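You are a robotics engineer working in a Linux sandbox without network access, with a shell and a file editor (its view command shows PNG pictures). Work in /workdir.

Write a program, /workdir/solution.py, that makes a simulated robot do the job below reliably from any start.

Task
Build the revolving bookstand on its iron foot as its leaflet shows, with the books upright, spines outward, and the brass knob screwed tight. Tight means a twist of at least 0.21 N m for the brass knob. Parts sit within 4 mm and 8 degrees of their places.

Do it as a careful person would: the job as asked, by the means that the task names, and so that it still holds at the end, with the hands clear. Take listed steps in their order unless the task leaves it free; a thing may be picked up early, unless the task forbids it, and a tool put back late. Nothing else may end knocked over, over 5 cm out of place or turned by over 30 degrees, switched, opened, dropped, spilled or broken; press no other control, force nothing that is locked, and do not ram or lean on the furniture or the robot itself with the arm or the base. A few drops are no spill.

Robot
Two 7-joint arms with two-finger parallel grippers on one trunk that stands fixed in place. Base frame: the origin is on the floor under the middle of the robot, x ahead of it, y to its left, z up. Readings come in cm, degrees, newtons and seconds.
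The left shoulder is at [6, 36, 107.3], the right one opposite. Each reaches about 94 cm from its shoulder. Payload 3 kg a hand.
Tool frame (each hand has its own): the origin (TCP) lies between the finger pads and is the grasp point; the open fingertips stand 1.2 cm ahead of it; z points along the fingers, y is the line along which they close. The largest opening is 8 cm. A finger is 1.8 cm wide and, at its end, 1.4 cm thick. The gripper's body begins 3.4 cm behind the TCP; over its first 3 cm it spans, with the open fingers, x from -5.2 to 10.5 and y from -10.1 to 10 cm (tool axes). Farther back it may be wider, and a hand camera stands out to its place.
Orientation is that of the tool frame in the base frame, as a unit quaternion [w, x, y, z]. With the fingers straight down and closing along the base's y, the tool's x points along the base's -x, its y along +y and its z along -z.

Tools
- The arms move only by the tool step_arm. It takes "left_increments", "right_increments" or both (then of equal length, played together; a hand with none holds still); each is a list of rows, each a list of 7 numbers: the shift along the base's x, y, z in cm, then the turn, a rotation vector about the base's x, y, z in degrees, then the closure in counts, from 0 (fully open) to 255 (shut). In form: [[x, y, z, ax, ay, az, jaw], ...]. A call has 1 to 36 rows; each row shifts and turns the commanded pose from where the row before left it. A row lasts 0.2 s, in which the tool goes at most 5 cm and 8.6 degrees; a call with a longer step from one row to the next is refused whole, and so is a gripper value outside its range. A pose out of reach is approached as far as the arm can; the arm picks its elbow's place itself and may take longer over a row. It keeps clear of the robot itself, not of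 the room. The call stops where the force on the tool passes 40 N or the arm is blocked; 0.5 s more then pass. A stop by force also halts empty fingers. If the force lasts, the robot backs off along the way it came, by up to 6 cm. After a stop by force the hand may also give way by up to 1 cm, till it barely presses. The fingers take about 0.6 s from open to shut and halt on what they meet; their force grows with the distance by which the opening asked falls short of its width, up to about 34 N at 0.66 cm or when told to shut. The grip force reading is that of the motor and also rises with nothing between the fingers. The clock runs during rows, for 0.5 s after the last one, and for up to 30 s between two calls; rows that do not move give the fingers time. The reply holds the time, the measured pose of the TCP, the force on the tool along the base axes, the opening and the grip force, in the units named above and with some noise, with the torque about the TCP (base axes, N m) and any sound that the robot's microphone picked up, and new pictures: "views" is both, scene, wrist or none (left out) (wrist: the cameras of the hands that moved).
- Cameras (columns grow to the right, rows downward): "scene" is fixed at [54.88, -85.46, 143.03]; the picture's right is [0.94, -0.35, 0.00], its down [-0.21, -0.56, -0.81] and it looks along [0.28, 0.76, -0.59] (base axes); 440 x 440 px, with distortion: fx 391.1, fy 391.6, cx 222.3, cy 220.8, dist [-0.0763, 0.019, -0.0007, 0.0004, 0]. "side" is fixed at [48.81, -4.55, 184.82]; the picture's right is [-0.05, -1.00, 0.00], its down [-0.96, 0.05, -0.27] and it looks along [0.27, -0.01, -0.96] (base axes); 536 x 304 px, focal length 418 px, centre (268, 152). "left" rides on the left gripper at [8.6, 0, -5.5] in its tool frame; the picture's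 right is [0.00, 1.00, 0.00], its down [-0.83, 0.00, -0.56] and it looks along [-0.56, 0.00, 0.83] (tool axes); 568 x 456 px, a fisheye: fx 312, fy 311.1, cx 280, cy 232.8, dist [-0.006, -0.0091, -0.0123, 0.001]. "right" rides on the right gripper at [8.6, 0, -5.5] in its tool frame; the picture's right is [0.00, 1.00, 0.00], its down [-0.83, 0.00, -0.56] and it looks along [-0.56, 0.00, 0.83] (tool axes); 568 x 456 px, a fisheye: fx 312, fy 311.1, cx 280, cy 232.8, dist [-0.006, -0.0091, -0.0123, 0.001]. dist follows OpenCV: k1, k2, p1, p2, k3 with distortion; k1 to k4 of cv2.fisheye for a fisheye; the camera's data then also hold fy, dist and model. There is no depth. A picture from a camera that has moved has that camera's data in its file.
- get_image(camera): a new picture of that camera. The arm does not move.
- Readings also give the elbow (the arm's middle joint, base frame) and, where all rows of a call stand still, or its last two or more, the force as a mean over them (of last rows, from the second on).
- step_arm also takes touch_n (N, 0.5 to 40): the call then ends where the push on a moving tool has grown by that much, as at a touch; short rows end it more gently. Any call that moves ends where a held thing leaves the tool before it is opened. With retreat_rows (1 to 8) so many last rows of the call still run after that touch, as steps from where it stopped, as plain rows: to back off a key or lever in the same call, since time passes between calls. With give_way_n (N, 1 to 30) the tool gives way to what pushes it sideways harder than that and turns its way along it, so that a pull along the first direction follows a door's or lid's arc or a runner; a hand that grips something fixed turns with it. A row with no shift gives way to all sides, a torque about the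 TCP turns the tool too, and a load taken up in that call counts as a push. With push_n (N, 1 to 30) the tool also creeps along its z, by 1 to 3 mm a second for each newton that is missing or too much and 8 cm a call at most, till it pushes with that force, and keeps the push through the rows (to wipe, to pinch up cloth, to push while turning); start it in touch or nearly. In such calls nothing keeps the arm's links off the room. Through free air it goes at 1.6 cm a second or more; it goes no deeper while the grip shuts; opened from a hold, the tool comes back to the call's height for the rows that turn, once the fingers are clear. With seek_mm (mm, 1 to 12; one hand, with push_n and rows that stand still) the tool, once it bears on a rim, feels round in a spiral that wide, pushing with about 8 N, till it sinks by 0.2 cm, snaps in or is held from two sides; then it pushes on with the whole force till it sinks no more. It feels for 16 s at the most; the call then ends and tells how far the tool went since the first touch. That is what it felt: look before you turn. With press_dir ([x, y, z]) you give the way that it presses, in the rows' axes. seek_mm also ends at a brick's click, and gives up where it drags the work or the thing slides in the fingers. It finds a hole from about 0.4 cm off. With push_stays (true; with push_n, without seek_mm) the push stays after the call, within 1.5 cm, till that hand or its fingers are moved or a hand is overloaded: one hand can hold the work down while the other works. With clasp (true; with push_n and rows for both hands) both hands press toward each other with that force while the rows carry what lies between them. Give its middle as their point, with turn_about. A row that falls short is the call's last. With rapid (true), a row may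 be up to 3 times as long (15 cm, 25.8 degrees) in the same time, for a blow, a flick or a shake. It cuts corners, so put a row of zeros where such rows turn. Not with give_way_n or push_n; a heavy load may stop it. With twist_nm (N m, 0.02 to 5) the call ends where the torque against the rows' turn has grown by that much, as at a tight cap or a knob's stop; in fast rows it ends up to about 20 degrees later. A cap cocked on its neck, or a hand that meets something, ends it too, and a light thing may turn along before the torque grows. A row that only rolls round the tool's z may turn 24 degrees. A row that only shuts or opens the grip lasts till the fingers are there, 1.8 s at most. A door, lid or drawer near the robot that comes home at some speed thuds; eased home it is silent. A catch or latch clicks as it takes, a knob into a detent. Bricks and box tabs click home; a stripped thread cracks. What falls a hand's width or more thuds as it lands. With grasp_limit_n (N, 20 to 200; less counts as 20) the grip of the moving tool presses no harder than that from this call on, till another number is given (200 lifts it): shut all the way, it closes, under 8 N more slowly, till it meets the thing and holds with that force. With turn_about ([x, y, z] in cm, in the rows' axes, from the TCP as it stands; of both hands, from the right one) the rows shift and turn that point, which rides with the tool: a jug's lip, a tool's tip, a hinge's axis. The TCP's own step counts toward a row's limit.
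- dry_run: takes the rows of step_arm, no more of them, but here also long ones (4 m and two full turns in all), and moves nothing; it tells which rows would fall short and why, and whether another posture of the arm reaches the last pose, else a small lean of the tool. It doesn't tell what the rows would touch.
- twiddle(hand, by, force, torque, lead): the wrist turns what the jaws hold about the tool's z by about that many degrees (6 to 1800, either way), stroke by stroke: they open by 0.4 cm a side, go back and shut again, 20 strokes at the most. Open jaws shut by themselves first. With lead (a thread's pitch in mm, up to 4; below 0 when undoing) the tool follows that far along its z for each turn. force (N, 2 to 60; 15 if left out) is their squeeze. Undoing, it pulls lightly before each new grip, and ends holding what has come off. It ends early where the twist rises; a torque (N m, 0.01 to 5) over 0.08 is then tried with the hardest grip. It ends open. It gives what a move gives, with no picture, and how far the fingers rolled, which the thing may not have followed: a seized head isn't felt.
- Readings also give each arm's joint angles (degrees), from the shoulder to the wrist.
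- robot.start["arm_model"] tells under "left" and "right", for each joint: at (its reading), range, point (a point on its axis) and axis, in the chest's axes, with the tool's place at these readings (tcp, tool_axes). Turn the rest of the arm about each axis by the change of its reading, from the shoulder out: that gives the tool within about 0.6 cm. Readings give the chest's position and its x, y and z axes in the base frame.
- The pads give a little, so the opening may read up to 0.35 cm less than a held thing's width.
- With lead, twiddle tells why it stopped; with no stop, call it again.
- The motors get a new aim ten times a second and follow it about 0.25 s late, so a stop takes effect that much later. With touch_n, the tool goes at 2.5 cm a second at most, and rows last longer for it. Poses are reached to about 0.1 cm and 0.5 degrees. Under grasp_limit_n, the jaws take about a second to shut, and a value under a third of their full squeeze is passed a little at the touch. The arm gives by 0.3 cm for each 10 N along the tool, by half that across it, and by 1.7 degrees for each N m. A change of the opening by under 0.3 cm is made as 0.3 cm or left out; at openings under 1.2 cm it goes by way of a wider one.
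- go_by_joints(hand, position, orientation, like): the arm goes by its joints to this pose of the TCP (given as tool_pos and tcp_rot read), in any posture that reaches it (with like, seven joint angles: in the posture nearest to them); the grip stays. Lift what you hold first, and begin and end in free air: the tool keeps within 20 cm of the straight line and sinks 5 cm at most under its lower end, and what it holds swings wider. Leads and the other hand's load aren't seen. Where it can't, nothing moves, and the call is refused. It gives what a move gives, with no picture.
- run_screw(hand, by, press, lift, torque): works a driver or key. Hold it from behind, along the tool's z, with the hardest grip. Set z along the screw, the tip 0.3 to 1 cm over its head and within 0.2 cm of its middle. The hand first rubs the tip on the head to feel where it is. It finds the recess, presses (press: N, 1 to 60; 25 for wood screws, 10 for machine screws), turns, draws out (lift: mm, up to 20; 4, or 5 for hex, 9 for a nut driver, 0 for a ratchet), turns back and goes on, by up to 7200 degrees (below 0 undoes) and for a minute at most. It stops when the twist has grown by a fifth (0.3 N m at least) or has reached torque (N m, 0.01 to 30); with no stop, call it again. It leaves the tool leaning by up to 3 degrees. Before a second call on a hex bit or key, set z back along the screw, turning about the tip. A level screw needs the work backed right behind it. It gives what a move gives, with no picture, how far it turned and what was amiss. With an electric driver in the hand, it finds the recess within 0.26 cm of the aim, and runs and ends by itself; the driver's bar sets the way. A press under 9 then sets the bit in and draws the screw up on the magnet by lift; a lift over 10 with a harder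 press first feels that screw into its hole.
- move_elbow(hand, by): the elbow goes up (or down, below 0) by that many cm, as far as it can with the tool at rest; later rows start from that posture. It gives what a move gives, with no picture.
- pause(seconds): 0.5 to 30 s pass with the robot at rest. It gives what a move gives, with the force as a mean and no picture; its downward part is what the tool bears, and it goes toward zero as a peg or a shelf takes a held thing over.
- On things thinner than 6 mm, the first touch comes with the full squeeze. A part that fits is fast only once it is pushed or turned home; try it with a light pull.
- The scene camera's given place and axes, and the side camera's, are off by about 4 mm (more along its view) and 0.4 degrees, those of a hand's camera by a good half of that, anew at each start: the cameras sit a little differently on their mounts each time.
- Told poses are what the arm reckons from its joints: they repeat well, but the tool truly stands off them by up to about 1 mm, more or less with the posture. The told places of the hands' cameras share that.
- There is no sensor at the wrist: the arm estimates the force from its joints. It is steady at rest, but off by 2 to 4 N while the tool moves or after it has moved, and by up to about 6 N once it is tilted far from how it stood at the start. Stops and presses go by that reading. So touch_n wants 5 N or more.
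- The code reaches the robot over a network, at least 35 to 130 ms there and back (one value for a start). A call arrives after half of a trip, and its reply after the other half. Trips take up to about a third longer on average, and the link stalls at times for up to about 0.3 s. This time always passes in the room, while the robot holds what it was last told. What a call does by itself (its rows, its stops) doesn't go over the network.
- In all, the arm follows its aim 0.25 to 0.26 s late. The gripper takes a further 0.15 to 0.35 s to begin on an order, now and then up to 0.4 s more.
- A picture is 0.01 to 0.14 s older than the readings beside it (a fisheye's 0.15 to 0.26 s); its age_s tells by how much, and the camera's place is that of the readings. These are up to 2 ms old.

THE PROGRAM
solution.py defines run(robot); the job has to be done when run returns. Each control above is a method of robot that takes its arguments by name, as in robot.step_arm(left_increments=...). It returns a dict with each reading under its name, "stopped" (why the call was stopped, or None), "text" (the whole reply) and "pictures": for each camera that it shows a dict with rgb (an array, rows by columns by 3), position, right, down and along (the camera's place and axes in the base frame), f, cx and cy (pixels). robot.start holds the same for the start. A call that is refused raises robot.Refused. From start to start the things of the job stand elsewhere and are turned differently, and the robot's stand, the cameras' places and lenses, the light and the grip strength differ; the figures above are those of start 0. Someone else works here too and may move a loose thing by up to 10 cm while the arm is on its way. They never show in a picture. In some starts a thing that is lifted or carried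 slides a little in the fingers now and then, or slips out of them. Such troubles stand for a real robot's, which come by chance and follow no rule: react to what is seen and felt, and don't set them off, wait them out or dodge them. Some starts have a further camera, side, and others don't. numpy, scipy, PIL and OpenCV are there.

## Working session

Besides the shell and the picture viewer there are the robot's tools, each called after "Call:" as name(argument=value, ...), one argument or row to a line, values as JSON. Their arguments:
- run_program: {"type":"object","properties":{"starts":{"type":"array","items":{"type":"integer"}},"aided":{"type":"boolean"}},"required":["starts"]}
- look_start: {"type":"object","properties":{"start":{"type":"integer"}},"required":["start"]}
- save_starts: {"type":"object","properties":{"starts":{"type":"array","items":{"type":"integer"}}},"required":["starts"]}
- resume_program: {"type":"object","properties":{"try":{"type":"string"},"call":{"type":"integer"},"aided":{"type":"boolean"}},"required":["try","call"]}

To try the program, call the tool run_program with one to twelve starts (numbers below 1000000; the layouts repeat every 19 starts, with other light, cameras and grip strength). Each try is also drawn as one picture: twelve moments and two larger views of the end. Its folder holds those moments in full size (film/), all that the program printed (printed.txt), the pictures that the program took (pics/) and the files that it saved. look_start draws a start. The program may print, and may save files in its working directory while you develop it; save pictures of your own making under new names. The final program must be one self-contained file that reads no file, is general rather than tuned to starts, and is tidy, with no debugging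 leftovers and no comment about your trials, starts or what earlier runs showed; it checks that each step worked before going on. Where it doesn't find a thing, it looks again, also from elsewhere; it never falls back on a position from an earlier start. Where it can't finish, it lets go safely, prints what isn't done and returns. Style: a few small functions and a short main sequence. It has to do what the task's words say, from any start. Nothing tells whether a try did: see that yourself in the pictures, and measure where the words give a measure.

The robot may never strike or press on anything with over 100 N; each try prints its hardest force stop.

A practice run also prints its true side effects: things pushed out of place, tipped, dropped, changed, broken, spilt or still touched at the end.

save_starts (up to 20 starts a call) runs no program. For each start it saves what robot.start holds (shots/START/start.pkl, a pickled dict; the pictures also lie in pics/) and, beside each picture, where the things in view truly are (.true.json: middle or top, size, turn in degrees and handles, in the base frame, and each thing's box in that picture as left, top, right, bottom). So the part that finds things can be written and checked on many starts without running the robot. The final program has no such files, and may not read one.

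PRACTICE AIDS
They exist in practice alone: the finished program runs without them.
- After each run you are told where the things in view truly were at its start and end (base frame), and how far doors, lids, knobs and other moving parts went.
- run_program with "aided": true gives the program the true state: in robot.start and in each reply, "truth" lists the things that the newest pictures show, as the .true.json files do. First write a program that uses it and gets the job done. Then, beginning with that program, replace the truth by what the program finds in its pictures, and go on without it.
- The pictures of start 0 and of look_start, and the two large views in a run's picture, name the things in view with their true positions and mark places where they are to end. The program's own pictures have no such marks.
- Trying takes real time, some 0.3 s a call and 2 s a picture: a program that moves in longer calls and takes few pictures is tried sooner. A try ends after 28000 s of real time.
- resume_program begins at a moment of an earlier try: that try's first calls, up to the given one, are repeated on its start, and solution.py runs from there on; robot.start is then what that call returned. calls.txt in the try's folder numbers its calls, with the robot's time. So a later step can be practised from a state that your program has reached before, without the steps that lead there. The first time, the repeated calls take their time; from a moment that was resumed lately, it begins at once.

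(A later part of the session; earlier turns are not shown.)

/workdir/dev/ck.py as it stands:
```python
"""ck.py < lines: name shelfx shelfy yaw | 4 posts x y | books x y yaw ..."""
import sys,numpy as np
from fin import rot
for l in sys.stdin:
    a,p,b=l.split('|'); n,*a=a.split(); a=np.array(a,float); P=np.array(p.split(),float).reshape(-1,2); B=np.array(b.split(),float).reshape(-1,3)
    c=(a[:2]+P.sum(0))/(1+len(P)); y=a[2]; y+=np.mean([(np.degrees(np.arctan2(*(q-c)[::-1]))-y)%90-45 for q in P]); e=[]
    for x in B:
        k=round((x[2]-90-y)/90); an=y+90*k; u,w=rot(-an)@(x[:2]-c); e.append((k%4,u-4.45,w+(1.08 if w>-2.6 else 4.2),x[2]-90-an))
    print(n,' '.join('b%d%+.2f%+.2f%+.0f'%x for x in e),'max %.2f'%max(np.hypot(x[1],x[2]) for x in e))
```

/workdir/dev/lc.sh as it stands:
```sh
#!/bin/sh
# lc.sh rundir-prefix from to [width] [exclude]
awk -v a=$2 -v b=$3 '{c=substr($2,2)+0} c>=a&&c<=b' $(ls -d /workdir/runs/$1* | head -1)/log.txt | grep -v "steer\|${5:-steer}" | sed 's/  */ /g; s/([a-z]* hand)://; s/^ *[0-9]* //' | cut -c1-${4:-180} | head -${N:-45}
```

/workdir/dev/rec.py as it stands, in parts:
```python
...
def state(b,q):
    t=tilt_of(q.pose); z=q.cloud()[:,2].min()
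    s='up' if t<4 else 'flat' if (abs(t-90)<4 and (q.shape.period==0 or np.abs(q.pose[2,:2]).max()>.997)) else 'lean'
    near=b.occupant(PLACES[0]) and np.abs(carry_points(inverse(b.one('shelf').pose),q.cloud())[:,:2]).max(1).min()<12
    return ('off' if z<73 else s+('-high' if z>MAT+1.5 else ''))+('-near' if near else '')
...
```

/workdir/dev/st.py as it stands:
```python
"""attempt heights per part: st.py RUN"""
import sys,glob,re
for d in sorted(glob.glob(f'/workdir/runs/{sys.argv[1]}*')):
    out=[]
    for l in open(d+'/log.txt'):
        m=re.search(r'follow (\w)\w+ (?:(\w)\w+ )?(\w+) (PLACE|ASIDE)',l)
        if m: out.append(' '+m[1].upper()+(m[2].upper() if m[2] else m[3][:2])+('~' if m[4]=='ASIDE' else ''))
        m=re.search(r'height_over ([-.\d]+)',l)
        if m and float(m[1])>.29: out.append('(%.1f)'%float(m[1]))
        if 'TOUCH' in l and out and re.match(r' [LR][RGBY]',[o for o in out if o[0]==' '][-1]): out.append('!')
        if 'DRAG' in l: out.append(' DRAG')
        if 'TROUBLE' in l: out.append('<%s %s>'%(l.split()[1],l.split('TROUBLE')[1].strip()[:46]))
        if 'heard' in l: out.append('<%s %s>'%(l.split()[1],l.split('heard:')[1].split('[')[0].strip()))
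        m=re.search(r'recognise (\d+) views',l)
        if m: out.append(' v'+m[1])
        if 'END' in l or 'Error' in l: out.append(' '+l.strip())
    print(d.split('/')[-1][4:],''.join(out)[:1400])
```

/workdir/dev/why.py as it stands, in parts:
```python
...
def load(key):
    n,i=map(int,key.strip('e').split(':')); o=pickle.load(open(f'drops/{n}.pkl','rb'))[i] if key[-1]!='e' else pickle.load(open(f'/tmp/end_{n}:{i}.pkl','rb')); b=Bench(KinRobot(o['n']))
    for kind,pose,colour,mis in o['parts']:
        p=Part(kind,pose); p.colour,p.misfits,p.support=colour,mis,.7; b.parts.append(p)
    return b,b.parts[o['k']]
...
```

```bash
cd /workdir && cat src/c_vision.py; cat src/[a-z]_*.py | awk '{n=length($0)} n>120{a++} n>130{b++} n>140{c++} END{print a,b,c,NR}'; python3 -m pyflakes --version; python3 -m black --version
```

```text
# ---------------------------------------------------------------- seeing

def hidden(eye, points, pose, boxes, margin=-0.04):
    """Which points the boxes, given in the frame of pose, hide from the eye."""
    back = inverse(pose)
    start = carry_points(back, eye[None])
    rays = (carry_points(back, points) - start + 1e-9)[:, None]
    low, high = ((boxes[:, 0] + side * (boxes[:, 1] + margin) - start) / rays for side in (-1, 1))
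    enter, leave = np.minimum(low, high).max(-1), np.maximum(low, high).min(-1)
    return ((enter < leave) & (enter < 1) & (enter > 0)).any(1)


class View:
    """A picture of a hand's fisheye camera."""

    def __init__(self, picture, arm):
        self.arm, self.hand, self.fingers = arm, arm.pose, hand_boxes(arm.opening)
        self.focus, self.centre = np.array([picture["f"], picture["fy"]]), np.array([picture["cx"], picture["cy"]])
        self.angles = np.linspace(0, 1.25, 200)
        self.radii = self.angles * np.polyval([*picture["dist"][::-1], 1], self.angles ** 2)
        left, _, right = np.linalg.svd(np.array([picture["right"], picture["down"], picture["along"]]).T)
        self.told = shift(*picture["position"])
        self.told[:3, :3] = left @ right
        smooth = cv2.GaussianBlur(np.float32(picture["rgb"]), (0, 0), 0.7)
        self.rgb = np.uint8(smooth.round())
        self.slopes = [np.int16(cv2.Scharr(smooth, -1, *order, scale=2)) for order in ((1, 0), (0, 1))]
        self.faint = np.int16(128 + 1.6 * cv2.GaussianBlur(smooth.max(2), (0, 0), 3))
        self.explained = np.zeros(self.faint.shape, np.uint8)

    @property
    def camera(self):
        return self.told @ self.arm.mount

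    @property
    def eye(self):
        return self.camera[:3, 3]

    def project(self, points):
        local = (points - self.eye) @ self.camera[:3, :3]
        radius = np.interp(np.arctan2(length(local[:, :2]), local[:, 2]), self.angles, self.radii)
        return self.centre + self.focus * unit(local[:, :2]) * radius[:, None]

    def rays(self, pixels):
        flat = (pixels - self.centre) / self.focus
        angle = np.interp(length(flat), self.radii, self.angles)
        return np.c_[unit(flat) * np.sin(angle)[:, None], np.cos(angle)] @ self.camera[:3, :3].T

    def shows(self, points, parts=()):
        """Which points are in the picture, near enough, and behind neither the hand nor the parts."""
        pixels, eye = self.project(points), self.eye
        shown = ((pixels > 4) & (pixels < np.array(self.rgb.shape[1::-1]) - 5)).all(1)
        shown &= (length((pixels - self.centre) / self.focus) < 1.02) & (length(points - eye) < 55)
        shown[shown] = ~hidden(eye, points[shown], self.hand, self.fingers, 0.08)
        for part in parts:
            if shown.any() and length(np.cross(unit(points[shown] - eye), part.middle() - eye)).min() < part.shape.radius + 2:
                shown[shown] = ~hidden(eye, points[shown], part.pose, part.shape.cores)
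        return shown

    def explain(self, parts, width=3):
        """Mark the edges of these parts, so that they don't count for any other."""
        self.explained[:] = 0
        for index, _, points, tangents, weights in visible_edges(parts, [self], ()):
            ends = [self.project(carry_points(parts[index].pose, points + side * weights[:, None] * tangents))
                    for side in (-0.6, 0.6)]
            cv2.polylines(self.explained, np.int32(np.round(np.stack(ends, 1))), False, 1, width)

    def unexplained(self, pixels):
        return self.explained[tuple(np.round(pixels).astype(int).T[::-1])] == 0

    def edge_pixels(self):
        """The pixels on edges, but for the hand's, and the picture's slope at each."""
        slope_x, slope_y = (np.int16(slope / self.faint[..., None] * 16) for slope in self.slopes)
        rows, columns = np.nonzero(cv2.Canny(slope_x, slope_y, 6, 12, L2gradient=True))
        pixels, slopes = np.c_[columns, rows], np.stack([slope_x[rows, columns], slope_y[rows, columns]], -1) / 16
        keep = self.shows(self.eye + 25 * self.rays(pixels))
        return pixels[keep], slopes[np.arange(len(rows)), length(slopes).argmax(1)][keep]

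    def white(self):
        """The colour of the pale mat in this light."""
        spots = np.insert(GRID[40:140:5, 80:340:5], 2, MAT, axis=2).reshape(-1, 3)
        colours = self.colours(spots[self.shows(spots)])
        colours = colours[(colours.max(1) < 250) & (colours.max(1) > 60)]
        if len(colours) < 20:
            return np.ones(3)
        colours /= colours.mean(1, keepdims=True)
        return np.median(colours[colours[:, 2] >= np.median(colours[:, 2])], 0)

    def colours(self, points):
        return self.sample(self.rgb, self.project(points)[:, None])[:, 0] if len(points) else np.zeros((0, 3))

    @staticmethod
    def sample(image, pixels):
        return np.float32(cv2.remap(image, np.float32(pixels), None, cv2.INTER_CUBIC, borderMode=cv2.BORDER_REPLICATE))

    def find_edges(self, points, tangents, reach):
        """Seek each edge within reach pixels: normals, offsets along them, pixel sizes, clearness from 0 to 1."""
        normals = unit(np.cross(points - self.eye, tangents))
        pixels = self.project(points)
        along = unit(self.project(points + 0.01 * tangents) - pixels)
        across = along[:, ::-1] * [1, -1]
        size = 0.01 / dot(self.project(points + 0.01 * normals) - pixels, across)
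        steps = np.arange(-reach - 1, reach + 2)
        line = pixels[:, None] + steps[:, None] * across[:, None]
        slopes = np.stack([sum(self.sample(slope, line + k * along[:, None]) for k in (-1.5, 0, 1.5)) / 3
                           for slope in self.slopes], -1)
        strength, skew = (length(dot(slopes, way[:, None, None])) for way in (across, along))
        clear = np.clip((strength - skew) / self.sample(self.faint, pixels[:, None]), 0, None)[:, 1:-1] ** 2
        before, here, after = strength[:, :-2], strength[:, 1:-1], strength[:, 2:]
        clear = clear / (1 + clear) * (here > before) * (here >= after)
        offsets = steps[1:-1] + (before - after) / np.minimum(2 * (before + after - 2 * here), -1e-6)
        best = np.arange(len(points)), np.argmax(clear / (1 + (offsets / (0.7 * reach)) ** 2), 1)
        return normals, np.where(clear[best] > 0, offsets[best], 0) * size, np.abs(size), clear[best]


# How far a part may have shifted and turned, along and about x, y and z.
RESTING = (1, 1, 0.003, 0.02, 0.02, 10)
LOOSE = (1, 1, 1, 10, 10, 10)
SEATED = (0.3, 0.3, 0.003, 0.02, 0.02, 0.3)
LEANING = (0.01, 0.01, 0.003, 0.2, 0.2, 0.1)
MOUNT_PLAY = (0.1, 0.1, 0.2, 0.15, 0.15, 0.15)


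def stiffness_of(play, pose, frame):
    """What holds a pose where it is, if it has that play along the frame's axes and about its origin."""
    change = np.eye(6)
    if frame is not None:
        change[:3, 3:] = np.radians(np.cross(np.eye(3), frame[:3, 3] - pose[:3, 3]).T)
        change = linalg.block_diag(frame[:3, :3].T, frame[:3, :3].T) @ change
    return change.T / np.square(play) @ change


def balanced(found, total):
    """The share of the edges that was found, as a geometric mean over their directions: a part isn't
    borne out by one long line that happens to run along it."""
    share, prior = np.trace(found) / (np.trace(total) + 2), 0.03 * np.trace(total) + 0.5
    return np.cbrt(np.linalg.det(found + prior * share * np.eye(3)) / np.linalg.det(total + prior * np.eye(3)))


def fit(parts, views, scene=(), play=RESTING, frame=None, reaches=(5, 4, 3, 2, 2), calibrate=False):
    """Move the parts till their edges lie on those in the views, and rate how many of them do.

    With calibrate the cameras' mounts are fitted too."""
    arms = list({view.arm.side: view.arm for view in views}.values()) if calibrate else []
    starts = [part.pose for part in parts] + [np.eye(4)] * len(arms)
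    stiffness = linalg.block_diag(*[stiffness_of(play, part.pose, frame) for part in parts],
                                  *[stiffness_of(MOUNT_PLAY, arm.mount, None) for arm in arms])
    for step, reach in enumerate(reaches):
        if step in (0, len(reaches) - 2):
            seen = visible_edges(parts, views, scene)
        now = [part.pose for part in parts] + [arm.mount for arm in arms]
        matrix, pull = stiffness.copy(), stiffness @ np.concatenate(list(map(step_between, now, starts)))
        found, total = np.zeros((2, len(parts), 3, 3))
        for index, view, points, tangents, weights in seen:
            pose = parts[index].pose
            points = carry_points(pose, points)
            normals, offsets, size, clear = view.find_edges(points, tangents @ pose[:3, :3].T, reach)
            slopes, slots = np.c_[normals, np.radians(np.cross(points - pose[:3, 3], normals))], 6 * index + np.arange(6)
            if calibrate:
                told = view.told[:3, :3]
                slopes = np.c_[slopes, -normals @ told, -np.radians(np.cross(points - view.eye, normals)) @ told]
                slots = np.r_[slots, 6 * (len(parts) + arms.index(view.arm)) + np.arange(6)]
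            trust = weights * clear / (0.5 * size) ** 2 / (1 + (offsets / (0.3 * reach * size)) ** 2)
            matrix[np.ix_(slots, slots)] += slopes.T * trust @ slopes
            pull[slots] += slopes.T * trust @ offsets
            found[index] += tangents.T * weights * clear * np.exp(-(offsets / (size + 0.04)) ** 2) @ tangents
            total[index] += tangents.T * weights @ tangents
        steps = np.linalg.solve(matrix, pull).reshape(-1, 6)
        for index, part in enumerate(parts):
            if not part.shape.period:
                steps[index, 3:] -= part.pose[:3, 2] * (part.pose[:3, 2] @ steps[index, 3:])
            part.pose = nudged(part.pose, steps[index])
            part.support, part.seen = balanced(found[index], total[index]), np.trace(total[index])
        for arm, change in zip(arms, steps[len(parts):]):
            arm.mount = nudged(arm.mount, change)


def refit(part, guesses, views, scene, play=RESTING, frame=None, bias=0.03):
    """Fit the part from each of the guessed poses; a later guess wins only if it is better by the bias."""
    trials = [part.twin(pose) for pose in guesses]
    for trial in trials:
        fit([trial], views, [other for other in scene if other is not part], play, frame)
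    best = max(trials, key=lambda trial: trial.support + bias * (trial is trials[0]))
    part.pose, part.support, part.seen = best.pose, best.support, best.seen


def visible_edges(parts, views, scene):
    """For each part and view, the edges to be seen, in the part's own frame."""
    seen = []
    for (index, part), view in itertools.product(enumerate(parts), views):
        points, tangents, weights = part.shape.outline(part.pose, view.eye)
        shown = view.shows(points, dict.fromkeys([*parts, *scene]))
        shown[shown] = view.unexplained(view.project(points[shown]))
        if shown.any():
            back = inverse(part.pose)
            seen.append((index, view, carry_points(back, points[shown]), tangents[shown] @ back[:3, :3].T, weights[shown]))
    return seen


CORNER, CELL, CELLS = np.array([50.0, -60.0]), 0.25, (200, 420)
GRID = CORNER + CELL * np.stack(np.indices(CELLS), -1)


def cells_of(points):
    index = np.round((points[..., :2] - CORNER) / CELL).astype(int)
    return tuple(np.clip(index[..., k], 0, CELLS[k] - 1) for k in (0, 1))


class Sweep:
    """Where, on each level over the bench, the views agree on an edge that isn't the bare room's: one
    map for each level direction, and a last one for upright edges."""

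    BINS = 12

    def __init__(self, views, known, room=None):
        self.views, self.room, self.levels = views, room, {}
        votes = [self.votes(view, known) for view in views]
        self.eyes, self.rays, self.bins, self.weights = map(np.concatenate, zip(*votes))
        spots = np.insert(GRID[::4, ::4], 2, MAT + 4, axis=2)
        cover = sum(view.shows(spots.reshape(-1, 3)) for view in views).reshape(spots.shape[:2])
        self.cover = cv2.resize(cv2.blur(np.float32(np.maximum(cover, 3)), (7, 7)), CELLS[::-1])

    def votes(self, view, known):
        """The view's edge pixels that no known part explains."""
        view.explain(known)
        pixels, slopes = view.edge_pixels
        rays, beside = view.rays(pixels), view.rays(pixels + unit(slopes[:, ::-1] * [1, -1]))
        keep = (rays[:, 2] < -0.45) & view.unexplained(pixels)
        rays, beside = (-ray[keep] / ray[keep, 2:] for ray in (rays, beside))
        clear = dot(slopes, slopes)[keep]
        weights = length(beside - rays) * clear / (0.7 + clear)
        upright = (length(np.cross(unit(beside - rays), unit(rays * [1, 1, 0]))) < 0.2) & (length(rays[:, :2]) > 0.2)
        rays, bins = np.r_[rays, rays[upright]], np.r_[self.bin(beside - rays), np.full(upright.sum(), self.BINS)]
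        return np.tile(view.eye, (len(rays), 1)), rays, bins, np.r_[weights, 1.5 * weights[upright]]

    def bin(self, directions):
        level = np.round(np.arctan2(directions[:, 1], directions[:, 0]) / np.pi * self.BINS).astype(int) % self.BINS
        return np.where(np.abs(directions[:, 2]) > 0.97, self.BINS, level)

    def tally(self, index):
        drop, size = self.eyes[:, 2] - index * CELL, (self.BINS + 1, *CELLS)
        cells = np.ravel_multi_index((self.bins, *cells_of(self.eyes + self.rays * drop[:, None])), size)
        votes = np.bincount(cells, self.weights * drop / CELL, np.prod(size)).reshape(size)
        votes = np.pad(np.float32(votes[:, 1:-1, 1:-1]), ((0, 0), (1, 1), (1, 1))) / self.cover
        votes[:-1] += 0.6 * (np.roll(votes[:-1], 1, 0) + np.roll(votes[:-1], -1, 0))
        votes = np.array([cv2.GaussianBlur(v, (0, 0), 0.7) - cv2.GaussianBlur(v, (0, 0), 3) for v in votes])
        return votes - np.maximum(self.room.tally(index), 0) if self.room else votes

    def level(self, index):
        if index not in self.levels:
            self.levels[index] = np.int8(120 * np.tanh(3 * self.tally(index)))
        return self.levels[index]

    def score(self, shape, pose):
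        """How well the shape's edges meet the votes, with the pose shifted to each cell."""
        tangents = shape.tangents @ pose[:3, :3].T
        facing = np.maximum(shape.one_face @ pose[2, :3], shape.other_face @ pose[2, :3])
        smooth = np.where(np.abs(tangents[:, 2]) > 0.9, 0.02, 0.3) * (np.abs(facing) < 0.4)
        weights = shape.weights * np.where(shape.sharp, np.clip(0.4 + facing, 0, 1), smooth)
        picks = np.searchsorted(np.cumsum(weights), (np.arange(100) + 0.5) / 100 * weights.sum())
        cells = np.round(carry_points(pose, shape.points[picks]) / CELL).astype(int)
        total = np.zeros(CELLS, np.int16)
        for (x, y, z), direction in zip(cells, self.bin(tangents[picks])):
            total[max(-x, 0):CELLS[0] - x, max(-y, 0):CELLS[1] - y] += (
                self.level(z)[direction, max(x, 0):CELLS[0] + x, max(y, 0):CELLS[1] + y])
        return total

    def proposals(self, parts, poses, count):
        """The best places for a group of parts, lying as in one of the poses."""
        best, which = np.zeros(CELLS, np.int16), np.zeros(CELLS, int)
        for index, pose in enumerate(poses):
            score = sum(self.score(part.shape, pose @ part.pose) // len(parts) for part in parts)
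            which[score > best] = index
            best = np.maximum(best, score)
        peaks = np.argwhere((best == ndimage.maximum_filter(best, 7)) & (best > 0) & (GRID[..., 0] < TABLE_BACK))
        peaks = peaks[np.argsort(-best[tuple(peaks.T)])[:count]]
        return [shift(*GRID[i, j]) @ poses[which[i, j]] for i, j in peaks]
56 19 8 1987
python3.13: No module named pyflakes
python3.13: No module named black
```

Call:
run_program(
  starts=[112,113,114,115,116],
)

```text
start 112: the program ran to its end; ended at 1633 s after 766 calls; force stops 0; side effects: none; picture: runs/066_start112/film.png
truly, at the start (base frame, cm): iron foot middle [78.5, -6.4, 77.4], turned -89.0 degrees; turning shelf middle [81.8, 15.1, 81.6], turned -87.0 degrees; divider panel middle [74.1, 29.5, 79.8], turned -89.0 degrees; divider panel middle [78.4, 29.6, 79.8], turned -89.0 degrees; divider panel middle [82.7, 29.6, 79.8], turned -89.0 degrees; divider panel middle [87.0, 29.7, 79.8], turned -89.0 degrees; corner post middle [74.8, -42.0, 80.1], turned -89.0 degrees; corner post middle [79.1, -41.9, 80.1], turned -89.0 degrees; corner post middle [83.4, -41.9, 80.1], turned -89.0 degrees; corner post middle [87.7, -41.8, 80.1], turned -89.0 degrees; red miniature book middle [64.3, 13.4, 78.7], turned -89.0 degrees; red miniature book middle [64.0, -44.0, 78.7], turned 119.0 degrees; blue miniature book middle [71.3, -19.6, 78.7], turned -56.0 degrees; blue miniature book middle [62.8, 22.6, 78.7], turned 33.0 degrees; yellow miniature book middle [59.6, -4.6, 78.7], turned -10.0 degrees; yellow miniature book middle [83.9, -35.9, 78.7], turned -4.0 degrees
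truly, at the end (base frame, cm): iron foot middle [68.8, 2.9, 77.4], turned 108.0 degrees; turning shelf middle [68.8, 2.9, 83.6], turned 135.0 degrees; divider panel middle [64.9, 5.3, 82.0], turned 135.0 degrees; divider panel middle [72.6, 0.5, 82.0], turned -45.0 degrees; divider panel middle [66.4, -1.0, 82.0], turned -135.0 degrees; divider panel middle [71.1, 6.8, 82.0], turned 45.0 degrees; corner post middle [68.7, -6.4, 82.1], turned -90.0 degrees; corner post middle [59.4, 3.0, 82.1], turned -14.0 degrees; corner post middle [68.9, 12.2, 82.1], turned -164.0 degrees; corner post middle [78.1, 2.8, 82.1], turned -150.0 degrees; red miniature book middle [74.8, 2.9, 82.1], turned 134.0 degrees; red miniature book middle [72.6, 5.1, 82.1], turned 134.0 degrees; blue miniature book middle [66.4, 6.8, 82.1], turned -135.0 degrees; blue miniature book middle [68.8, 9.1, 82.1], turned -135.0 degrees; yellow miniature book middle [62.7, 2.7, 82.1], turned -46.0 degrees; yellow miniature book middle [64.9, 0.5, 82.1], turned -44.0 degrees
the fingers missed the yellow book
Done.

start 113: the program ran to its end; ended at 2093 s after 807 calls; force stops 0; side effects: pressed on bookcase with the arm or base; picture: runs/066_start113/film.png
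truly, at the start (base frame, cm): iron foot middle [76.8, -3.5, 77.4], turned -170.0 degrees; turning shelf middle [81.0, 15.0, 81.6], turned -88.0 degrees; divider panel middle [73.5, 29.5, 79.8], turned -90.0 degrees; divider panel middle [77.8, 29.5, 79.8], turned -90.0 degrees; divider panel middle [82.1, 29.5, 79.8], turned -90.0 degrees; divider panel middle [86.4, 29.5, 79.8], turned -90.0 degrees; corner post middle [73.5, -42.0, 80.1], turned -90.0 degrees; corner post middle [77.8, -42.0, 80.1], turned -90.0 degrees; corner post middle [82.1, -42.0, 80.1], turned -90.0 degrees; corner post middle [86.4, -42.0, 80.1], turned -90.0 degrees; red miniature book middle [59.5, 15.5, 78.7], turned 145.0 degrees; red miniature book middle [62.6, -32.7, 78.7], turned 84.0 degrees; blue miniature book middle [63.5, -20.5, 78.7], turned -90.0 degrees; blue miniature book middle [59.3, 7.4, 78.7], turned -10.0 degrees; yellow miniature book middle [58.3, -4.4, 78.7], turned 161.0 degrees; yellow miniature book middle [64.0, -40.7, 78.7], turned -63.0 degrees
truly, at the end (base frame, cm): iron foot middle [69.0, -2.1, 77.4], turned 39.0 degrees; turning shelf middle [69.0, -2.1, 83.6], turned -124.0 degrees; divider panel middle [67.0, 28.1, 76.0], turned -102.0 degrees; divider panel middle [73.3, -3.6, 82.0], turned -34.0 degrees; divider panel middle [67.4, -6.4, 82.0], turned -123.0 degrees; divider panel middle [64.7, -0.5, 82.0], turned 146.0 degrees; corner post middle [73.5, -42.0, 80.1], turned -90.0 degrees; corner post middle [77.8, -42.0, 80.1], turned -90.0 degrees; corner post middle [82.1, -42.0, 80.1], turned -90.0 degrees; corner post middle [86.4, -42.0, 80.1], turned -90.0 degrees; red miniature book middle [59.5, 15.5, 78.7], turned 145.0 degrees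; red miniature book middle [67.8, 20.0, 78.7], turned -30.0 degrees; blue miniature book middle [72.3, 13.5, 78.7], turned 120.0 degrees; blue miniature book middle [59.3, 7.4, 78.7], turned -10.0 degrees; yellow miniature book middle [70.4, -31.0, 78.7], turned 0.0 degrees; yellow miniature book middle [64.0, -40.7, 78.7], turned -63.0 degrees
the divider slipped out of the fingers
the left hand didn't get through (stopped in row 32 (left hand): the arm was blocked (forearm on something outside); the commanded pose is now the measured one)
the left hand didn't get through (stopped in row 4 (left hand): the arm was blocked (forearm on something outside); the commanded pose is now the measured one)
the left hand didn't get through (out of reach)
the left hand didn't get through (out of reach)
the left hand didn't get through (out of reach)
the left hand didn't get through (stopped in row 3 (left hand): the arm was blocked (forearm on something outside); the commanded pose is now the measured one)
the left hand didn't get through (out of reach)
the left hand didn't get through (out of reach)
the left hand didn't get through (out of reach)
the left hand didn't get through (out of reach)
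the left hand didn't get through (out of reach)
the left hand didn't get through (out of reach)
Not in place: divider, post, post, post, post, blue book, blue book, red book, red book, green book, green book, yellow book, yellow book, top, knob

start 114: the program ran to its end; ended at 1831 s after 805 calls; force stops 0; side effects: none; picture: runs/066_start114/film.png
truly, at the start (base frame, cm): iron foot middle [74.1, -4.2, 77.4], turned -142.0 degrees; turning shelf middle [81.0, 15.0, 81.6], turned -88.0 degrees; divider panel middle [73.5, 29.5, 79.8], turned -90.0 degrees; divider panel middle [77.8, 29.5, 79.8], turned -90.0 degrees; divider panel middle [82.1, 29.5, 79.8], turned -90.0 degrees; divider panel middle [86.4, 29.5, 79.8], turned -90.0 degrees; corner post middle [73.5, -42.0, 80.1], turned -90.0 degrees; corner post middle [77.8, -42.0, 80.1], turned -90.0 degrees; corner post middle [82.1, -42.0, 80.1], turned -90.0 degrees; corner post middle [86.4, -42.0, 80.1], turned -90.0 degrees; red miniature book middle [60.0, 12.1, 78.7], turned 31.0 degrees; red miniature book middle [60.6, -32.8, 78.7], turned -90.0 degrees; blue miniature book middle [72.4, -23.7, 78.7], turned 62.0 degrees; blue miniature book middle [69.0, 25.9, 78.7], turned -13.0 degrees; yellow miniature book middle [57.6, -6.2, 78.7], turned 137.0 degrees; yellow miniature book middle [70.3, -32.3, 78.7], turned -177.0 degrees
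truly, at the end (base frame, cm): iron foot middle [68.6, 0.0, 77.4], turned -12.0 degrees; turning shelf middle [68.5, 0.0, 83.6], turned -129.0 degrees; divider panel middle [64.3, 2.0, 82.0], turned -39.0 degrees; divider panel middle [72.6, -1.9, 82.0], turned -39.0 degrees; divider panel middle [66.5, -4.1, 82.0], turned -129.0 degrees; divider panel middle [70.4, 4.1, 82.0], turned 51.0 degrees; corner post middle [69.4, -9.2, 82.1], turned -114.0 degrees; corner post middle [59.2, -0.9, 82.1], turned 156.0 degrees; corner post middle [67.6, 9.3, 82.1], turned 156.0 degrees; corner post middle [77.7, 1.0, 82.1], turned -84.0 degrees; red miniature book middle [72.0, 2.8, 82.1], turned 141.0 degrees; red miniature book middle [74.5, 0.7, 82.1], turned 141.0 degrees; blue miniature book middle [67.7, 6.1, 82.1], turned -129.0 degrees; blue miniature book middle [65.7, 3.5, 82.1], turned -129.0 degrees; yellow miniature book middle [62.3, -0.8, 82.1], turned -39.0 degrees; yellow miniature book middle [64.9, -2.8, 82.1], turned -39.0 degrees
the green book slipped out of the fingers
the yellow book slipped out of the fingers
the knob slipped out of the fingers
Done.

start 115: the program ran to its end; ended at 1424 s after 680 calls; force stops 0; side effects: none; picture: runs/066_start115/film.png
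truly, at the start (base frame, cm): iron foot middle [80.8, -5.0, 77.4], turned 101.0 degrees; turning shelf middle [82.9, 13.8, 81.6], turned -89.0 degrees; divider panel middle [75.6, 28.4, 79.8], turned -91.0 degrees; divider panel middle [79.9, 28.3, 79.8], turned -91.0 degrees; divider panel middle [84.2, 28.3, 79.8], turned -91.0 degrees; divider panel middle [88.5, 28.2, 79.8], turned -91.0 degrees; corner post middle [74.6, -43.1, 80.1], turned -91.0 degrees; corner post middle [78.9, -43.2, 80.1], turned -91.0 degrees; corner post middle [83.2, -43.2, 80.1], turned -91.0 degrees; corner post middle [87.5, -43.3, 80.1], turned -91.0 degrees; red miniature book middle [59.6, 10.4, 78.7], turned 35.0 degrees; red miniature book middle [66.1, -33.7, 78.7], turned 90.0 degrees; blue miniature book middle [64.9, -21.5, 78.7], turned -91.0 degrees; blue miniature book middle [62.8, 21.6, 78.7], turned -156.0 degrees; yellow miniature book middle [67.1, 4.1, 78.7], turned 124.0 degrees; yellow miniature book middle [64.5, -42.1, 78.7], turned -126.0 degrees
truly, at the end (base frame, cm): iron foot middle [68.1, -3.9, 77.4], turned 107.0 degrees; turning shelf middle [68.1, -3.9, 83.6], turned 154.0 degrees; divider panel middle [72.5, -4.8, 82.0], turned -26.0 degrees; divider panel middle [63.6, -2.9, 82.0], turned 154.0 degrees; divider panel middle [67.1, -8.3, 82.0], turned -116.0 degrees; divider panel middle [69.1, 0.6, 82.0], turned 64.0 degrees; corner post middle [71.1, -12.7, 82.1], turned -26.0 degrees; corner post middle [59.3, -6.9, 82.1], turned 19.0 degrees; corner post middle [65.1, 5.0, 82.1], turned -161.0 degrees; corner post middle [76.9, -0.9, 82.1], turned -132.0 degrees; red miniature book middle [70.9, -0.3, 82.1], turned 153.0 degrees; red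 miniature book middle [73.9, -1.7, 82.1], turned 153.0 degrees; blue miniature book middle [66.0, 2.0, 82.1], turned -117.0 degrees; blue miniature book middle [64.6, -1.0, 82.1], turned -116.0 degrees; yellow miniature book middle [62.4, -6.0, 82.1], turned -26.0 degrees; yellow miniature book middle [65.2, -7.4, 82.1], turned -26.0 degrees
Done.

start 116: the program ran to its end; ended at 1544 s after 732 calls; force stops 0; side effects: none; picture: runs/066_start116/film.png
truly, at the start (base frame, cm): iron foot middle [73.9, -15.4, 77.4], turned -73.0 degrees; turning shelf middle [81.5, 4.8, 81.6], turned 5.0 degrees; divider panel middle [74.7, 23.6, 79.8], turned -91.0 degrees; divider panel middle [79.0, 23.5, 79.8], turned -91.0 degrees; divider panel middle [83.3, 23.5, 79.8], turned -91.0 degrees; divider panel middle [87.6, 23.5, 79.8], turned -91.0 degrees; corner post middle [74.0, -47.9, 80.1], turned -91.0 degrees; corner post middle [78.3, -47.9, 80.1], turned -91.0 degrees; corner post middle [82.6, -48.0, 80.1], turned -91.0 degrees; corner post middle [86.9, -48.0, 80.1], turned -91.0 degrees; red miniature book middle [65.0, 5.1, 78.7], turned -97.0 degrees; red miniature book middle [64.1, -38.3, 78.7], turned -91.0 degrees; blue miniature book middle [64.2, -26.3, 78.7], turned -91.0 degrees; blue miniature book middle [63.6, -1.4, 78.7], turned 23.0 degrees; yellow miniature book middle [90.3, -14.4, 78.7], turned -13.0 degrees; yellow miniature book middle [61.2, -47.5, 78.7], turned 1.0 degrees
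truly, at the end (base frame, cm): iron foot middle [68.0, -4.1, 77.4], turned 151.0 degrees; turning shelf middle [68.0, -4.1, 83.6], turned 54.0 degrees; divider panel middle [72.2, -5.9, 82.0], turned -36.0 degrees; divider panel middle [63.8, -2.4, 82.0], turned 144.0 degrees; divider panel middle [66.3, -8.3, 82.0], turned -126.0 degrees; divider panel middle [69.7, 0.1, 82.0], turned 54.0 degrees; corner post middle [77.2, -2.7, 82.1], turned 158.0 degrees; corner post middle [58.8, -5.6, 82.1], turned 164.0 degrees; corner post middle [66.6, 5.1, 82.1], turned 53.0 degrees; corner post middle [69.4, -13.3, 82.1], turned 165.0 degrees; red miniature book middle [66.9, 1.8, 82.1], turned -126.0 degrees; red miniature book middle [65.1, -0.7, 82.1], turned -126.0 degrees; blue miniature book middle [62.0, -5.1, 82.1], turned -36.0 degrees; blue miniature book middle [64.7, -7.0, 82.1], turned -36.0 degrees; yellow miniature book middle [68.9, -10.2, 82.1], turned 54.0 degrees; yellow miniature book middle [70.9, -7.5, 82.1], turned 54.0 degrees
the yellow book slipped out of the fingers
Done.
```

```bash
cd /workdir && cp -rl runs/066_* keep/ 2>/dev/null; cd dev; python3 st.py 066 | cut -c1-520; python3 ck.py <<'E'
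112 68.8 2.9 135 | 68.7 -6.4 59.4 3.0 68.9 12.2 78.1 2.8 | 74.8 2.9 134 72.6 5.1 134 66.4 6.8 -135 68.8 9.1 -135 62.7 2.7 -46 64.9 0.5 -44
114 68.5 0 -129 | 69.4 -9.2 59.2 -0.9 67.6 9.3 77.7 1.0 | 72.0 2.8 141 74.5 0.7 141 67.7 6.1 -129 65.7 3.5 -129 62.3 -0.8 -39 64.9 -2.8 -39
115 68.1 -3.9 154 | 71.1 -12.7 59.3 -6.9 65.1 5.0 76.9 -0.9 | 70.9 -0.3 153 73.9 -1.7 153 66.0 2.0 -117 64.6 -1.0 -116 62.4 -6.0 -26 65.2 -7.4 -26
116 68.0 -4.1 54 | 77.2 -2.7 58.8 -5.6 66.6 5.1 69.4 -13.3 | 66.9 1.8 -126 65.1 -0.7 -126 62.0 -5.1 -36 64.7 -7.0 -36 68.9 -10.2 54 70.9 -7.5 54
E
grep -n "slipped" ../runs/066_start113/log.txt | head -2
```

```text
start112  v12 LR~ RG~ Rfo~ Lsh RB~ RR~ Ldi Ldi Ldi Ldi Rpo Rpo Rpo Rpo LB LB~ LB LR~ LR LR RG RG LY~!! RY RY<c575 the fingers missed the yellow book> v12 RY~ RY v12 Rto Rkn(1.2)(0.8) v12 1633 c766 END cpu 159 pics 222
start113  v12 v16 RY~ Rfo~ Lsh LB~ LG~ RR~ Ldi Ldi Ldi<c212 the divider slipped out of the fingers> v12 v20 Ldi Ldi~<c285 the left hand didn't get through (stopped in r><c289 the left hand didn't get through (stopped in r> v12 v20 Ldi~<c340 the left hand didn't get through (out of reach> v12 v20 Ldi~<c391 the left hand didn't get through (out of reach> v12 v20 Ldi~<c442 the left hand didn't get through (out of reach> v12 v20 Ldi~<c494 the left hand didn't get through (stopped in r> v12 v20 Ldi~<c545 the left hand d
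start114  v12 v16 RG~ Rfo~ Lsh RB~ RR~ Ldi Ldi Ldi Ldi Rpo Rpo Rpo Rpo LR~ LB RB LR LR RG RG<c467 the green book slipped out of the fingers> v12 v16 RG RY~<c544 the yellow book slipped out of the fingers> v12 v16 RY RY v12 v16 Rto Lkn<c714 the knob slipped out of the fingers> v12 Rkn(0.8) v12 1831 c805 END cpu 249 pics 247
start115  v12 RG~ Lkn~ RY~ Rfo~ Lsh RR~ RB~ Ldi Ldi Ldi Ldi Rpo Rpo Rpo Rpo LB LR~ LB LR LR RG RG RY RY v12 Rto Lkn(1.2)(0.8) v12 1424 c680 END cpu 135 pics 199
start116  v12 RB~ LR~ Rfo~ Rfo~ Lsh RR~ RG~ Ldi Ldi Ldi Ldi Rpo Rpo Rpo Rpo RB RB LR LR LG LG RY<c512 the yellow book slipped out of the fingers> v12 RY RY~ RY! v12 Rto Rkn(0.8) v12 1544 c732 END cpu 148 pics 212
112 b3-0.15-0.01-0 b3-0.18-0.02-0 b0+0.00+0.05+1 b0-0.03-0.15+1 b1+0.03+0.09-0 b1+0.00+0.08+2 max 0.18
114 b2-0.08+0.10+0 b2-0.13-0.04+0 b3-0.01+0.00+0 b3-0.11+0.16+0 b0+0.11-0.05+0 b0+0.02+0.11+0 max 0.19
115 b3-0.00+0.15-1 b3+0.07-0.04-1 b0+0.03-0.15-1 b0-0.04+0.04+0 b1-0.03+0.02+0 b1-0.01+0.03+0 max 0.15
116 b1-0.07+0.07+0 b1-0.09+0.03+0 b2-0.12-0.06+0 b2-0.18+0.12+0 b3-0.13-0.18+0 b3-0.11+0.06+0 max 0.22
91: 449 c212  !! follow the divider slipped out of the fingers
92: 449 c212 TROUBLE the divider slipped out of the fingers
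```

View /workdir/runs/066_start113/film.png

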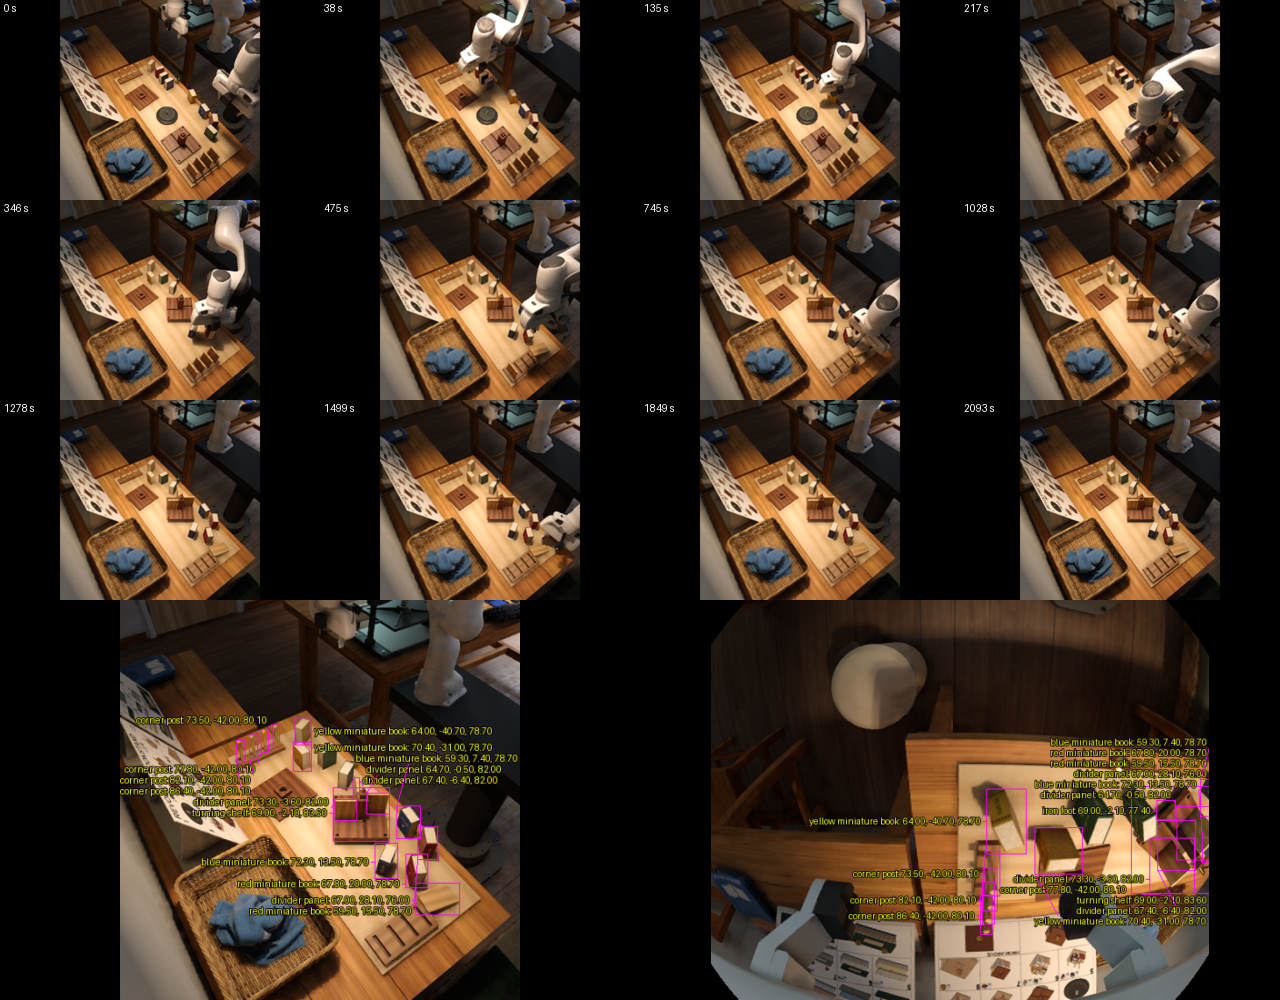

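```bash
cd /workdir/dev && N=60 sh lc.sh 066_start113 205 500 230 "let_go\|recognise 1\|recognise 2\|TROUBLE\|!!"; python3 - <<'E'
import pickle
S=pickle.load(open('/workdir/keep/066_start113/state.pkl','rb'))
for c,s,J,p in S['joints']:
    if 280<c<296 or 336<c<342 or 490<c<496: print(c,s[0],J,p)
print([(k,p[:3,3].round(1)) for k,p,*_ in S['snaps'][-1]['parts'] if k in('knob','mat','table')])
E
```

```text
c206 -> confirm divider [73.45 29.42 75.10 y89.8 t0.0] s0.86/29 
c209 -> pick True o0.71 [73.50 29.46 84.47 y89.8 t0.2]
c211 -> look_at_load s0.76/25 dhold [ 0.19 -0.01 0. -0.03 1.09 0.05]
c212 * l 32 row 8  the held thing left the tool [71.84, 24.79, 93.95] F [0.4, 0.5, -0.2] o 0.0
c242 -> recognise True placed 3; weak/tilted: knob [56.22 -21.65 74.47 y-1.7 t21.9] s0.58/138 ; divider [62.41 29.04 75.26 y78.8 t82.1] s0.53/211 
c259 -> recognise True placed 3; weak/tilted: divider [62.40 29.05 75.28 y79.8 t81.8] s0.59/356 ; knob [56.22 -21.65 74.46 y-1.7 t22.8] s0.58/234 
c259 follow left divider PLACE cost -7.5 [86.39 29.50 75.10 y89.8 t0.0] -> [64.58 -0.57 77.30 y-33.3 t0.0]
c259 pick w0.8 s3.4 g[0. 0. 9.4]
c262 * go_by_joints {'hand': 'left', 'position': [48.0, 48.09, 105.14], 'orientation': [0.0019999780003629934, 0.0029999670005444903, 0.9999890001814967, -0.0029999670005444903], 'like': [-16, -18, 0, 140, 0, 58, -16]} None []
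c264 -> confirm divider [86.32 29.47 75.10 y89.8 t0.0] s0.84/37 
c267 -> pick True o0.73 [85.34 29.41 84.41 y89.8 t6.4]
c269 -> look_at_load s0.91/25 dhold [0.01 0.02 0. 0.01 0.05 0.06]
c271 insert 
c272 -> look_at_load s0.76/25 dhold [ 0.02 0.01 -0. 0.16 0.07 0.05]
c272 -> sight shelf [68.92 -2.04 76.90 y56.5 t0.0] s0.75/174 | rel [1.20 0.11 1.82 y180.0 t0.2]
c274 -> look_at_load s0.82/25 dhold [ 0.03 -0.03 -0. 0.16 0.08 -0.37]
c274 -> sight shelf [68.94 -2.09 76.90 y56.6 t0.0] s0.75/174 | rel [0.04 0.02 1.41 y-179.8 t0.2]
c280 -> height_over 0.19
c283 -> check divider [64.63 -0.46 77.30 y146.1 t0.0] s0.84/25 
c283 follow left divider ASIDE cost 25.9 [71.56 27.10 76.62 y76.2 t81.8] -> [63.50 29.00 74.90 y60.0 t0.0]
c283 pick w5.6 s5.6 g[0. 0. 8.6]
c285 * l 33 row 32  the arm was blocked (forearm on something outside) [60.03, 27.24, 80.99] F [-0.7, 2.4, 1.4] o 6.93
c286 * l 8 row 8  the arm was blocked (forearm on something outside) [59.22, 26.52, 80.89] F [-0.8, 0.6, 1.0] o 6.93
c287 * l 4 row 2  the arm was blocked (forearm on something outside) [58.7, 26.02, 80.94] F [0.9, 1.3, 2.0] o 6.93
c288 * l 7 row 1  the arm was blocked (forearm on something outside) [58.83, 26.14, 80.76] F [-0.5, 1.5, 0.5] o 6.93
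c289 * l 35 row 4  the arm was blocked (forearm on something outside) [58.87, 26.31, 80.64] F [-0.5, 0.6, 0.9] o 6.93
c294 * go_by_joints {'hand': 'left', 'position': [48.02, 47.92, 105.0], 'orientation': [0.0019999940000270003, 0.0009999970000135001, 0.9999970000135, -0.0009999970000135001], 'like': [-16, -18, 0, 140, 0, 58, -16]} None []
c320 -> recognise True placed 4; weak/tilted: knob [56.23 -21.57 74.46 y-2.1 t23.0] s0.57/138 ; divider [71.55 27.11 76.56 y78.2 t82.1] s0.51/210 
c337 -> recognise True placed 4; weak/tilted: divider [71.56 27.11 76.61 y76.4 t81.9] s0.59/355 ; knob [56.22 -21.63 74.48 y-2.4 t23.2] s0.55/229 
c337 follow left divider ASIDE cost 30.8 [71.56 27.11 76.61 y76.4 t81.9] -> [65.25 28.75 74.90 y120.0 t0.0]
c337 pick w5.6 s5.6 g[0. 0. 8.6]
c340 * l 10 row 3 (row 3: joint 6 at its end (1 is at the shoulder); short by 0.2 cm and 6.0 degrees) [61.33, 29.25, 80.06] F [0.5, 1.4, 0.6] o 6.91
c345 * go_by_joints {'hand': 'left', 'position': [47.93, 47.88, 104.98], 'orientation': [0.0, 0.0, 0.9999980000059999, 0.0019999960000120004], 'like': [-16, -18, 0, 140, 0, 58, -16]} None []
c371 -> recognise True placed 4; weak/tilted: knob [56.27 -21.62 74.48 y-0.9 t24.3] s0.58/137 ; divider [71.57 27.11 76.62 y78.2 t82.1] s0.50/208 
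c388 -> recognise True placed 4; weak/tilted: divider [71.55 27.12 76.62 y76.6 t81.9] s0.58/355 ; knob [56.24 -21.64 74.48 y-1.1 t23.6] s0.57/232 
c388 follow left divider ASIDE cost 30.7 [71.55 27.12 76.62 y76.6 t81.9] -> [65.25 28.75 74.90 y60.0 t0.0]
c388 pick w5.6 s5.6 g[0. 0. 8.6]
c391 * l 9 row 2 (row 2: joint 6 at its end (1 is at the shoulder); short by 0.2 cm and 6.0 degrees) [61.44, 29.25, 80.03] F [-0.2, 1.6, 0.3] o 6.91
c396 * go_by_joints {'hand': 'left', 'position': [47.95, 48.02, 105.02], 'orientation': [0.0, -0.002999980500190123, 0.9999935000633743, 0.001999987000126749], 'like': [-16, -18, 0, 140, 0, 58, -16]} None []
c422 -> recognise True placed 4; weak/tilted: knob [56.24 -21.62 74.48 y-1.4 t23.1] s0.57/136 ; divider [71.58 27.11 76.60 y78.4 t82.0] s0.50/210 
c439 -> recognise True placed 4; weak/tilted: divider [71.55 27.08 76.65 y76.4 t81.8] s0.58/354 ; knob [56.24 -21.63 74.48 y-1.6 t23.6] s0.57/230 
c439 follow left divider ASIDE cost 30.1 [71.55 27.08 76.65 y76.4 t81.8] -> [62.75 25.50 74.90 y90.0 t0.0]
c439 pick w5.6 s5.6 g[0. 0. 8.6]
c442 * l 10 row 3 (row 3: joint 6 at its end (1 is at the shoulder); short by 0.3 cm and 6.0 degrees) [61.41, 29.22, 80.06] F [-1.1, -0.6, -1.0] o 6.91
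c447 * go_by_joints {'hand': 'left', 'position': [47.93, 47.94, 104.98], 'orientation': [0.002999985000112499, 0.0009999950000374998, 0.9999950000374996, 0.0], 'like': [-16, -18, 0, 140, 0, 58, -16]} None []
c474 * go_by_joints {'hand': 'right', 'position': [48.06, -47.96, 105.03], 'orientation': [0.00199999100006075, 0.00199999100006075, 0.9999955000303749, -0.000999995500030375], 'like': [-16, -18, 0, 140, 0, 58, -16]} None []
c474 -> recognise True placed 4; weak/tilted: divider [71.57 27.10 76.56 y78.4 t82.1] s0.53/209 ; knob [56.25 -21.58 74.50 y-0.6 t23.4] s0.52/137 
c491 -> recognise True placed 4; weak/tilted: divider [71.56 27.10 76.64 y76.3 t81.8] s0.60/355 ; knob [56.23 -21.63 74.47 y-0.9 t23.7] s0.54/228 
c491 follow left divider ASIDE cost 34.3 [71.56 27.10 76.64 y76.3 t81.8] -> [62.75 25.50 74.90 y180.0 t0.0]
c491 pick w5.6 s5.6 g[0. 0. 8.6]
c494 * l 5 row 3  the arm was blocked (forearm on something outside) [60.19, 27.42, 79.44] F [0.5, 1.0, 1.5] o 6.91
c496 * l 4 row 3  the arm was blocked [58.24, 27.71, 80.93] F [0.4, 0.6, -0.4] o 6.91
c499 * go_by_joints {'hand': 'left', 'position': [48.06, 48.04, 105.05], 'orientation': [0.0, -0.00199999500001875, 0.9999975000093749, -0.000999997500009375], 'like': [-16, -18, 0, 140, 0, 58, -16]} None []
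281 l [12.0, 41.9, 24.1, 91.6, -21.0, 51.8, 10.4] [64.71, -0.56, 86.82]
282 l [11.5, 38.7, 25.0, 91.4, -19.5, 54.9, 9.6] [64.66, -0.62, 90.28]
284 l [11.5, 38.8, 25.0, 91.4, -19.5, 54.9, 9.6] [64.65, -0.62, 90.27]
285 l [-70.1, 67.6, 63.6, 134.2, -162.6, 38.2, -83.1] [60.03, 27.24, 80.99]
286 l [-69.9, 67.0, 63.6, 135.1, -162.4, 37.6, -81.2] [59.22, 26.52, 80.89]
287 l [-69.6, 66.1, 63.7, 135.9, -162.6, 37.2, -79.3] [58.7, 26.02, 80.94]
288 l [-68.9, 65.3, 63.4, 135.8, -162.8, 37.1, -78.2] [58.83, 26.14, 80.76]
289 l [-66.9, 62.0, 62.4, 135.3, -163.5, 35.9, -73.9] [58.87, 26.31, 80.64]
290 l [-67.8, 61.3, 62.9, 136.4, -163.4, 35.9, -73.6] [58.4, 26.41, 81.03]
291 l [-73.2, 57.1, 66.4, 142.3, -162.7, 35.5, -72.3] [55.75, 27.11, 83.12]
292 l [-95.5, 36.1, 96.1, 144.6, -133.4, 17.9, -80.4] [55.73, 27.07, 99.94]
293 l [-141.2, 28.7, 128.8, 140.0, -25.2, 61.2, 3.9] [48.02, 47.92, 105.0]
295 l [-3.1, 17.2, 15.8, 104.8, -1.8, 73.1, 13.4] [62.08, 24.06, 100.03]
338 l [27.2, 29.3, -20.6, 112.7, 15.3, 40.6, 87.2] [66.94, 28.06, 86.44]
339 l [19.9, 33.8, -20.9, 136.0, -36.4, -24.3, -105.2] [61.71, 29.23, 80.25]
340 l [-1.9, 34.8, 8.1, 140.7, 0.1, -32.5, -158.7] [61.33, 29.25, 80.06]
341 l [-2.0, 33.8, 8.0, 141.7, -0.1, -32.5, -158.5] [60.96, 29.3, 80.48]
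492 l [51.7, 52.2, -3.7, 69.2, 3.6, 58.6, 77.5] [55.54, -21.58, 86.65]
493 l [-56.1, 44.2, 56.9, 132.1, -156.2, 28.3, -48.9] [60.23, 27.17, 82.73]
494 l [-66.6, 64.8, 61.4, 133.4, -162.7, 38.5, -76.2] [60.19, 27.42, 79.44]
495 l [-67.3, 64.1, 61.8, 134.4, -162.6, 38.6, -75.9] [59.76, 27.46, 79.78]
[('table', array([74.5, -6.5, 73.9])), ('mat', array([73.4, -6.5, 74. ])), ('knob', array([ 56.2, -21.6,  74.5]))]
```

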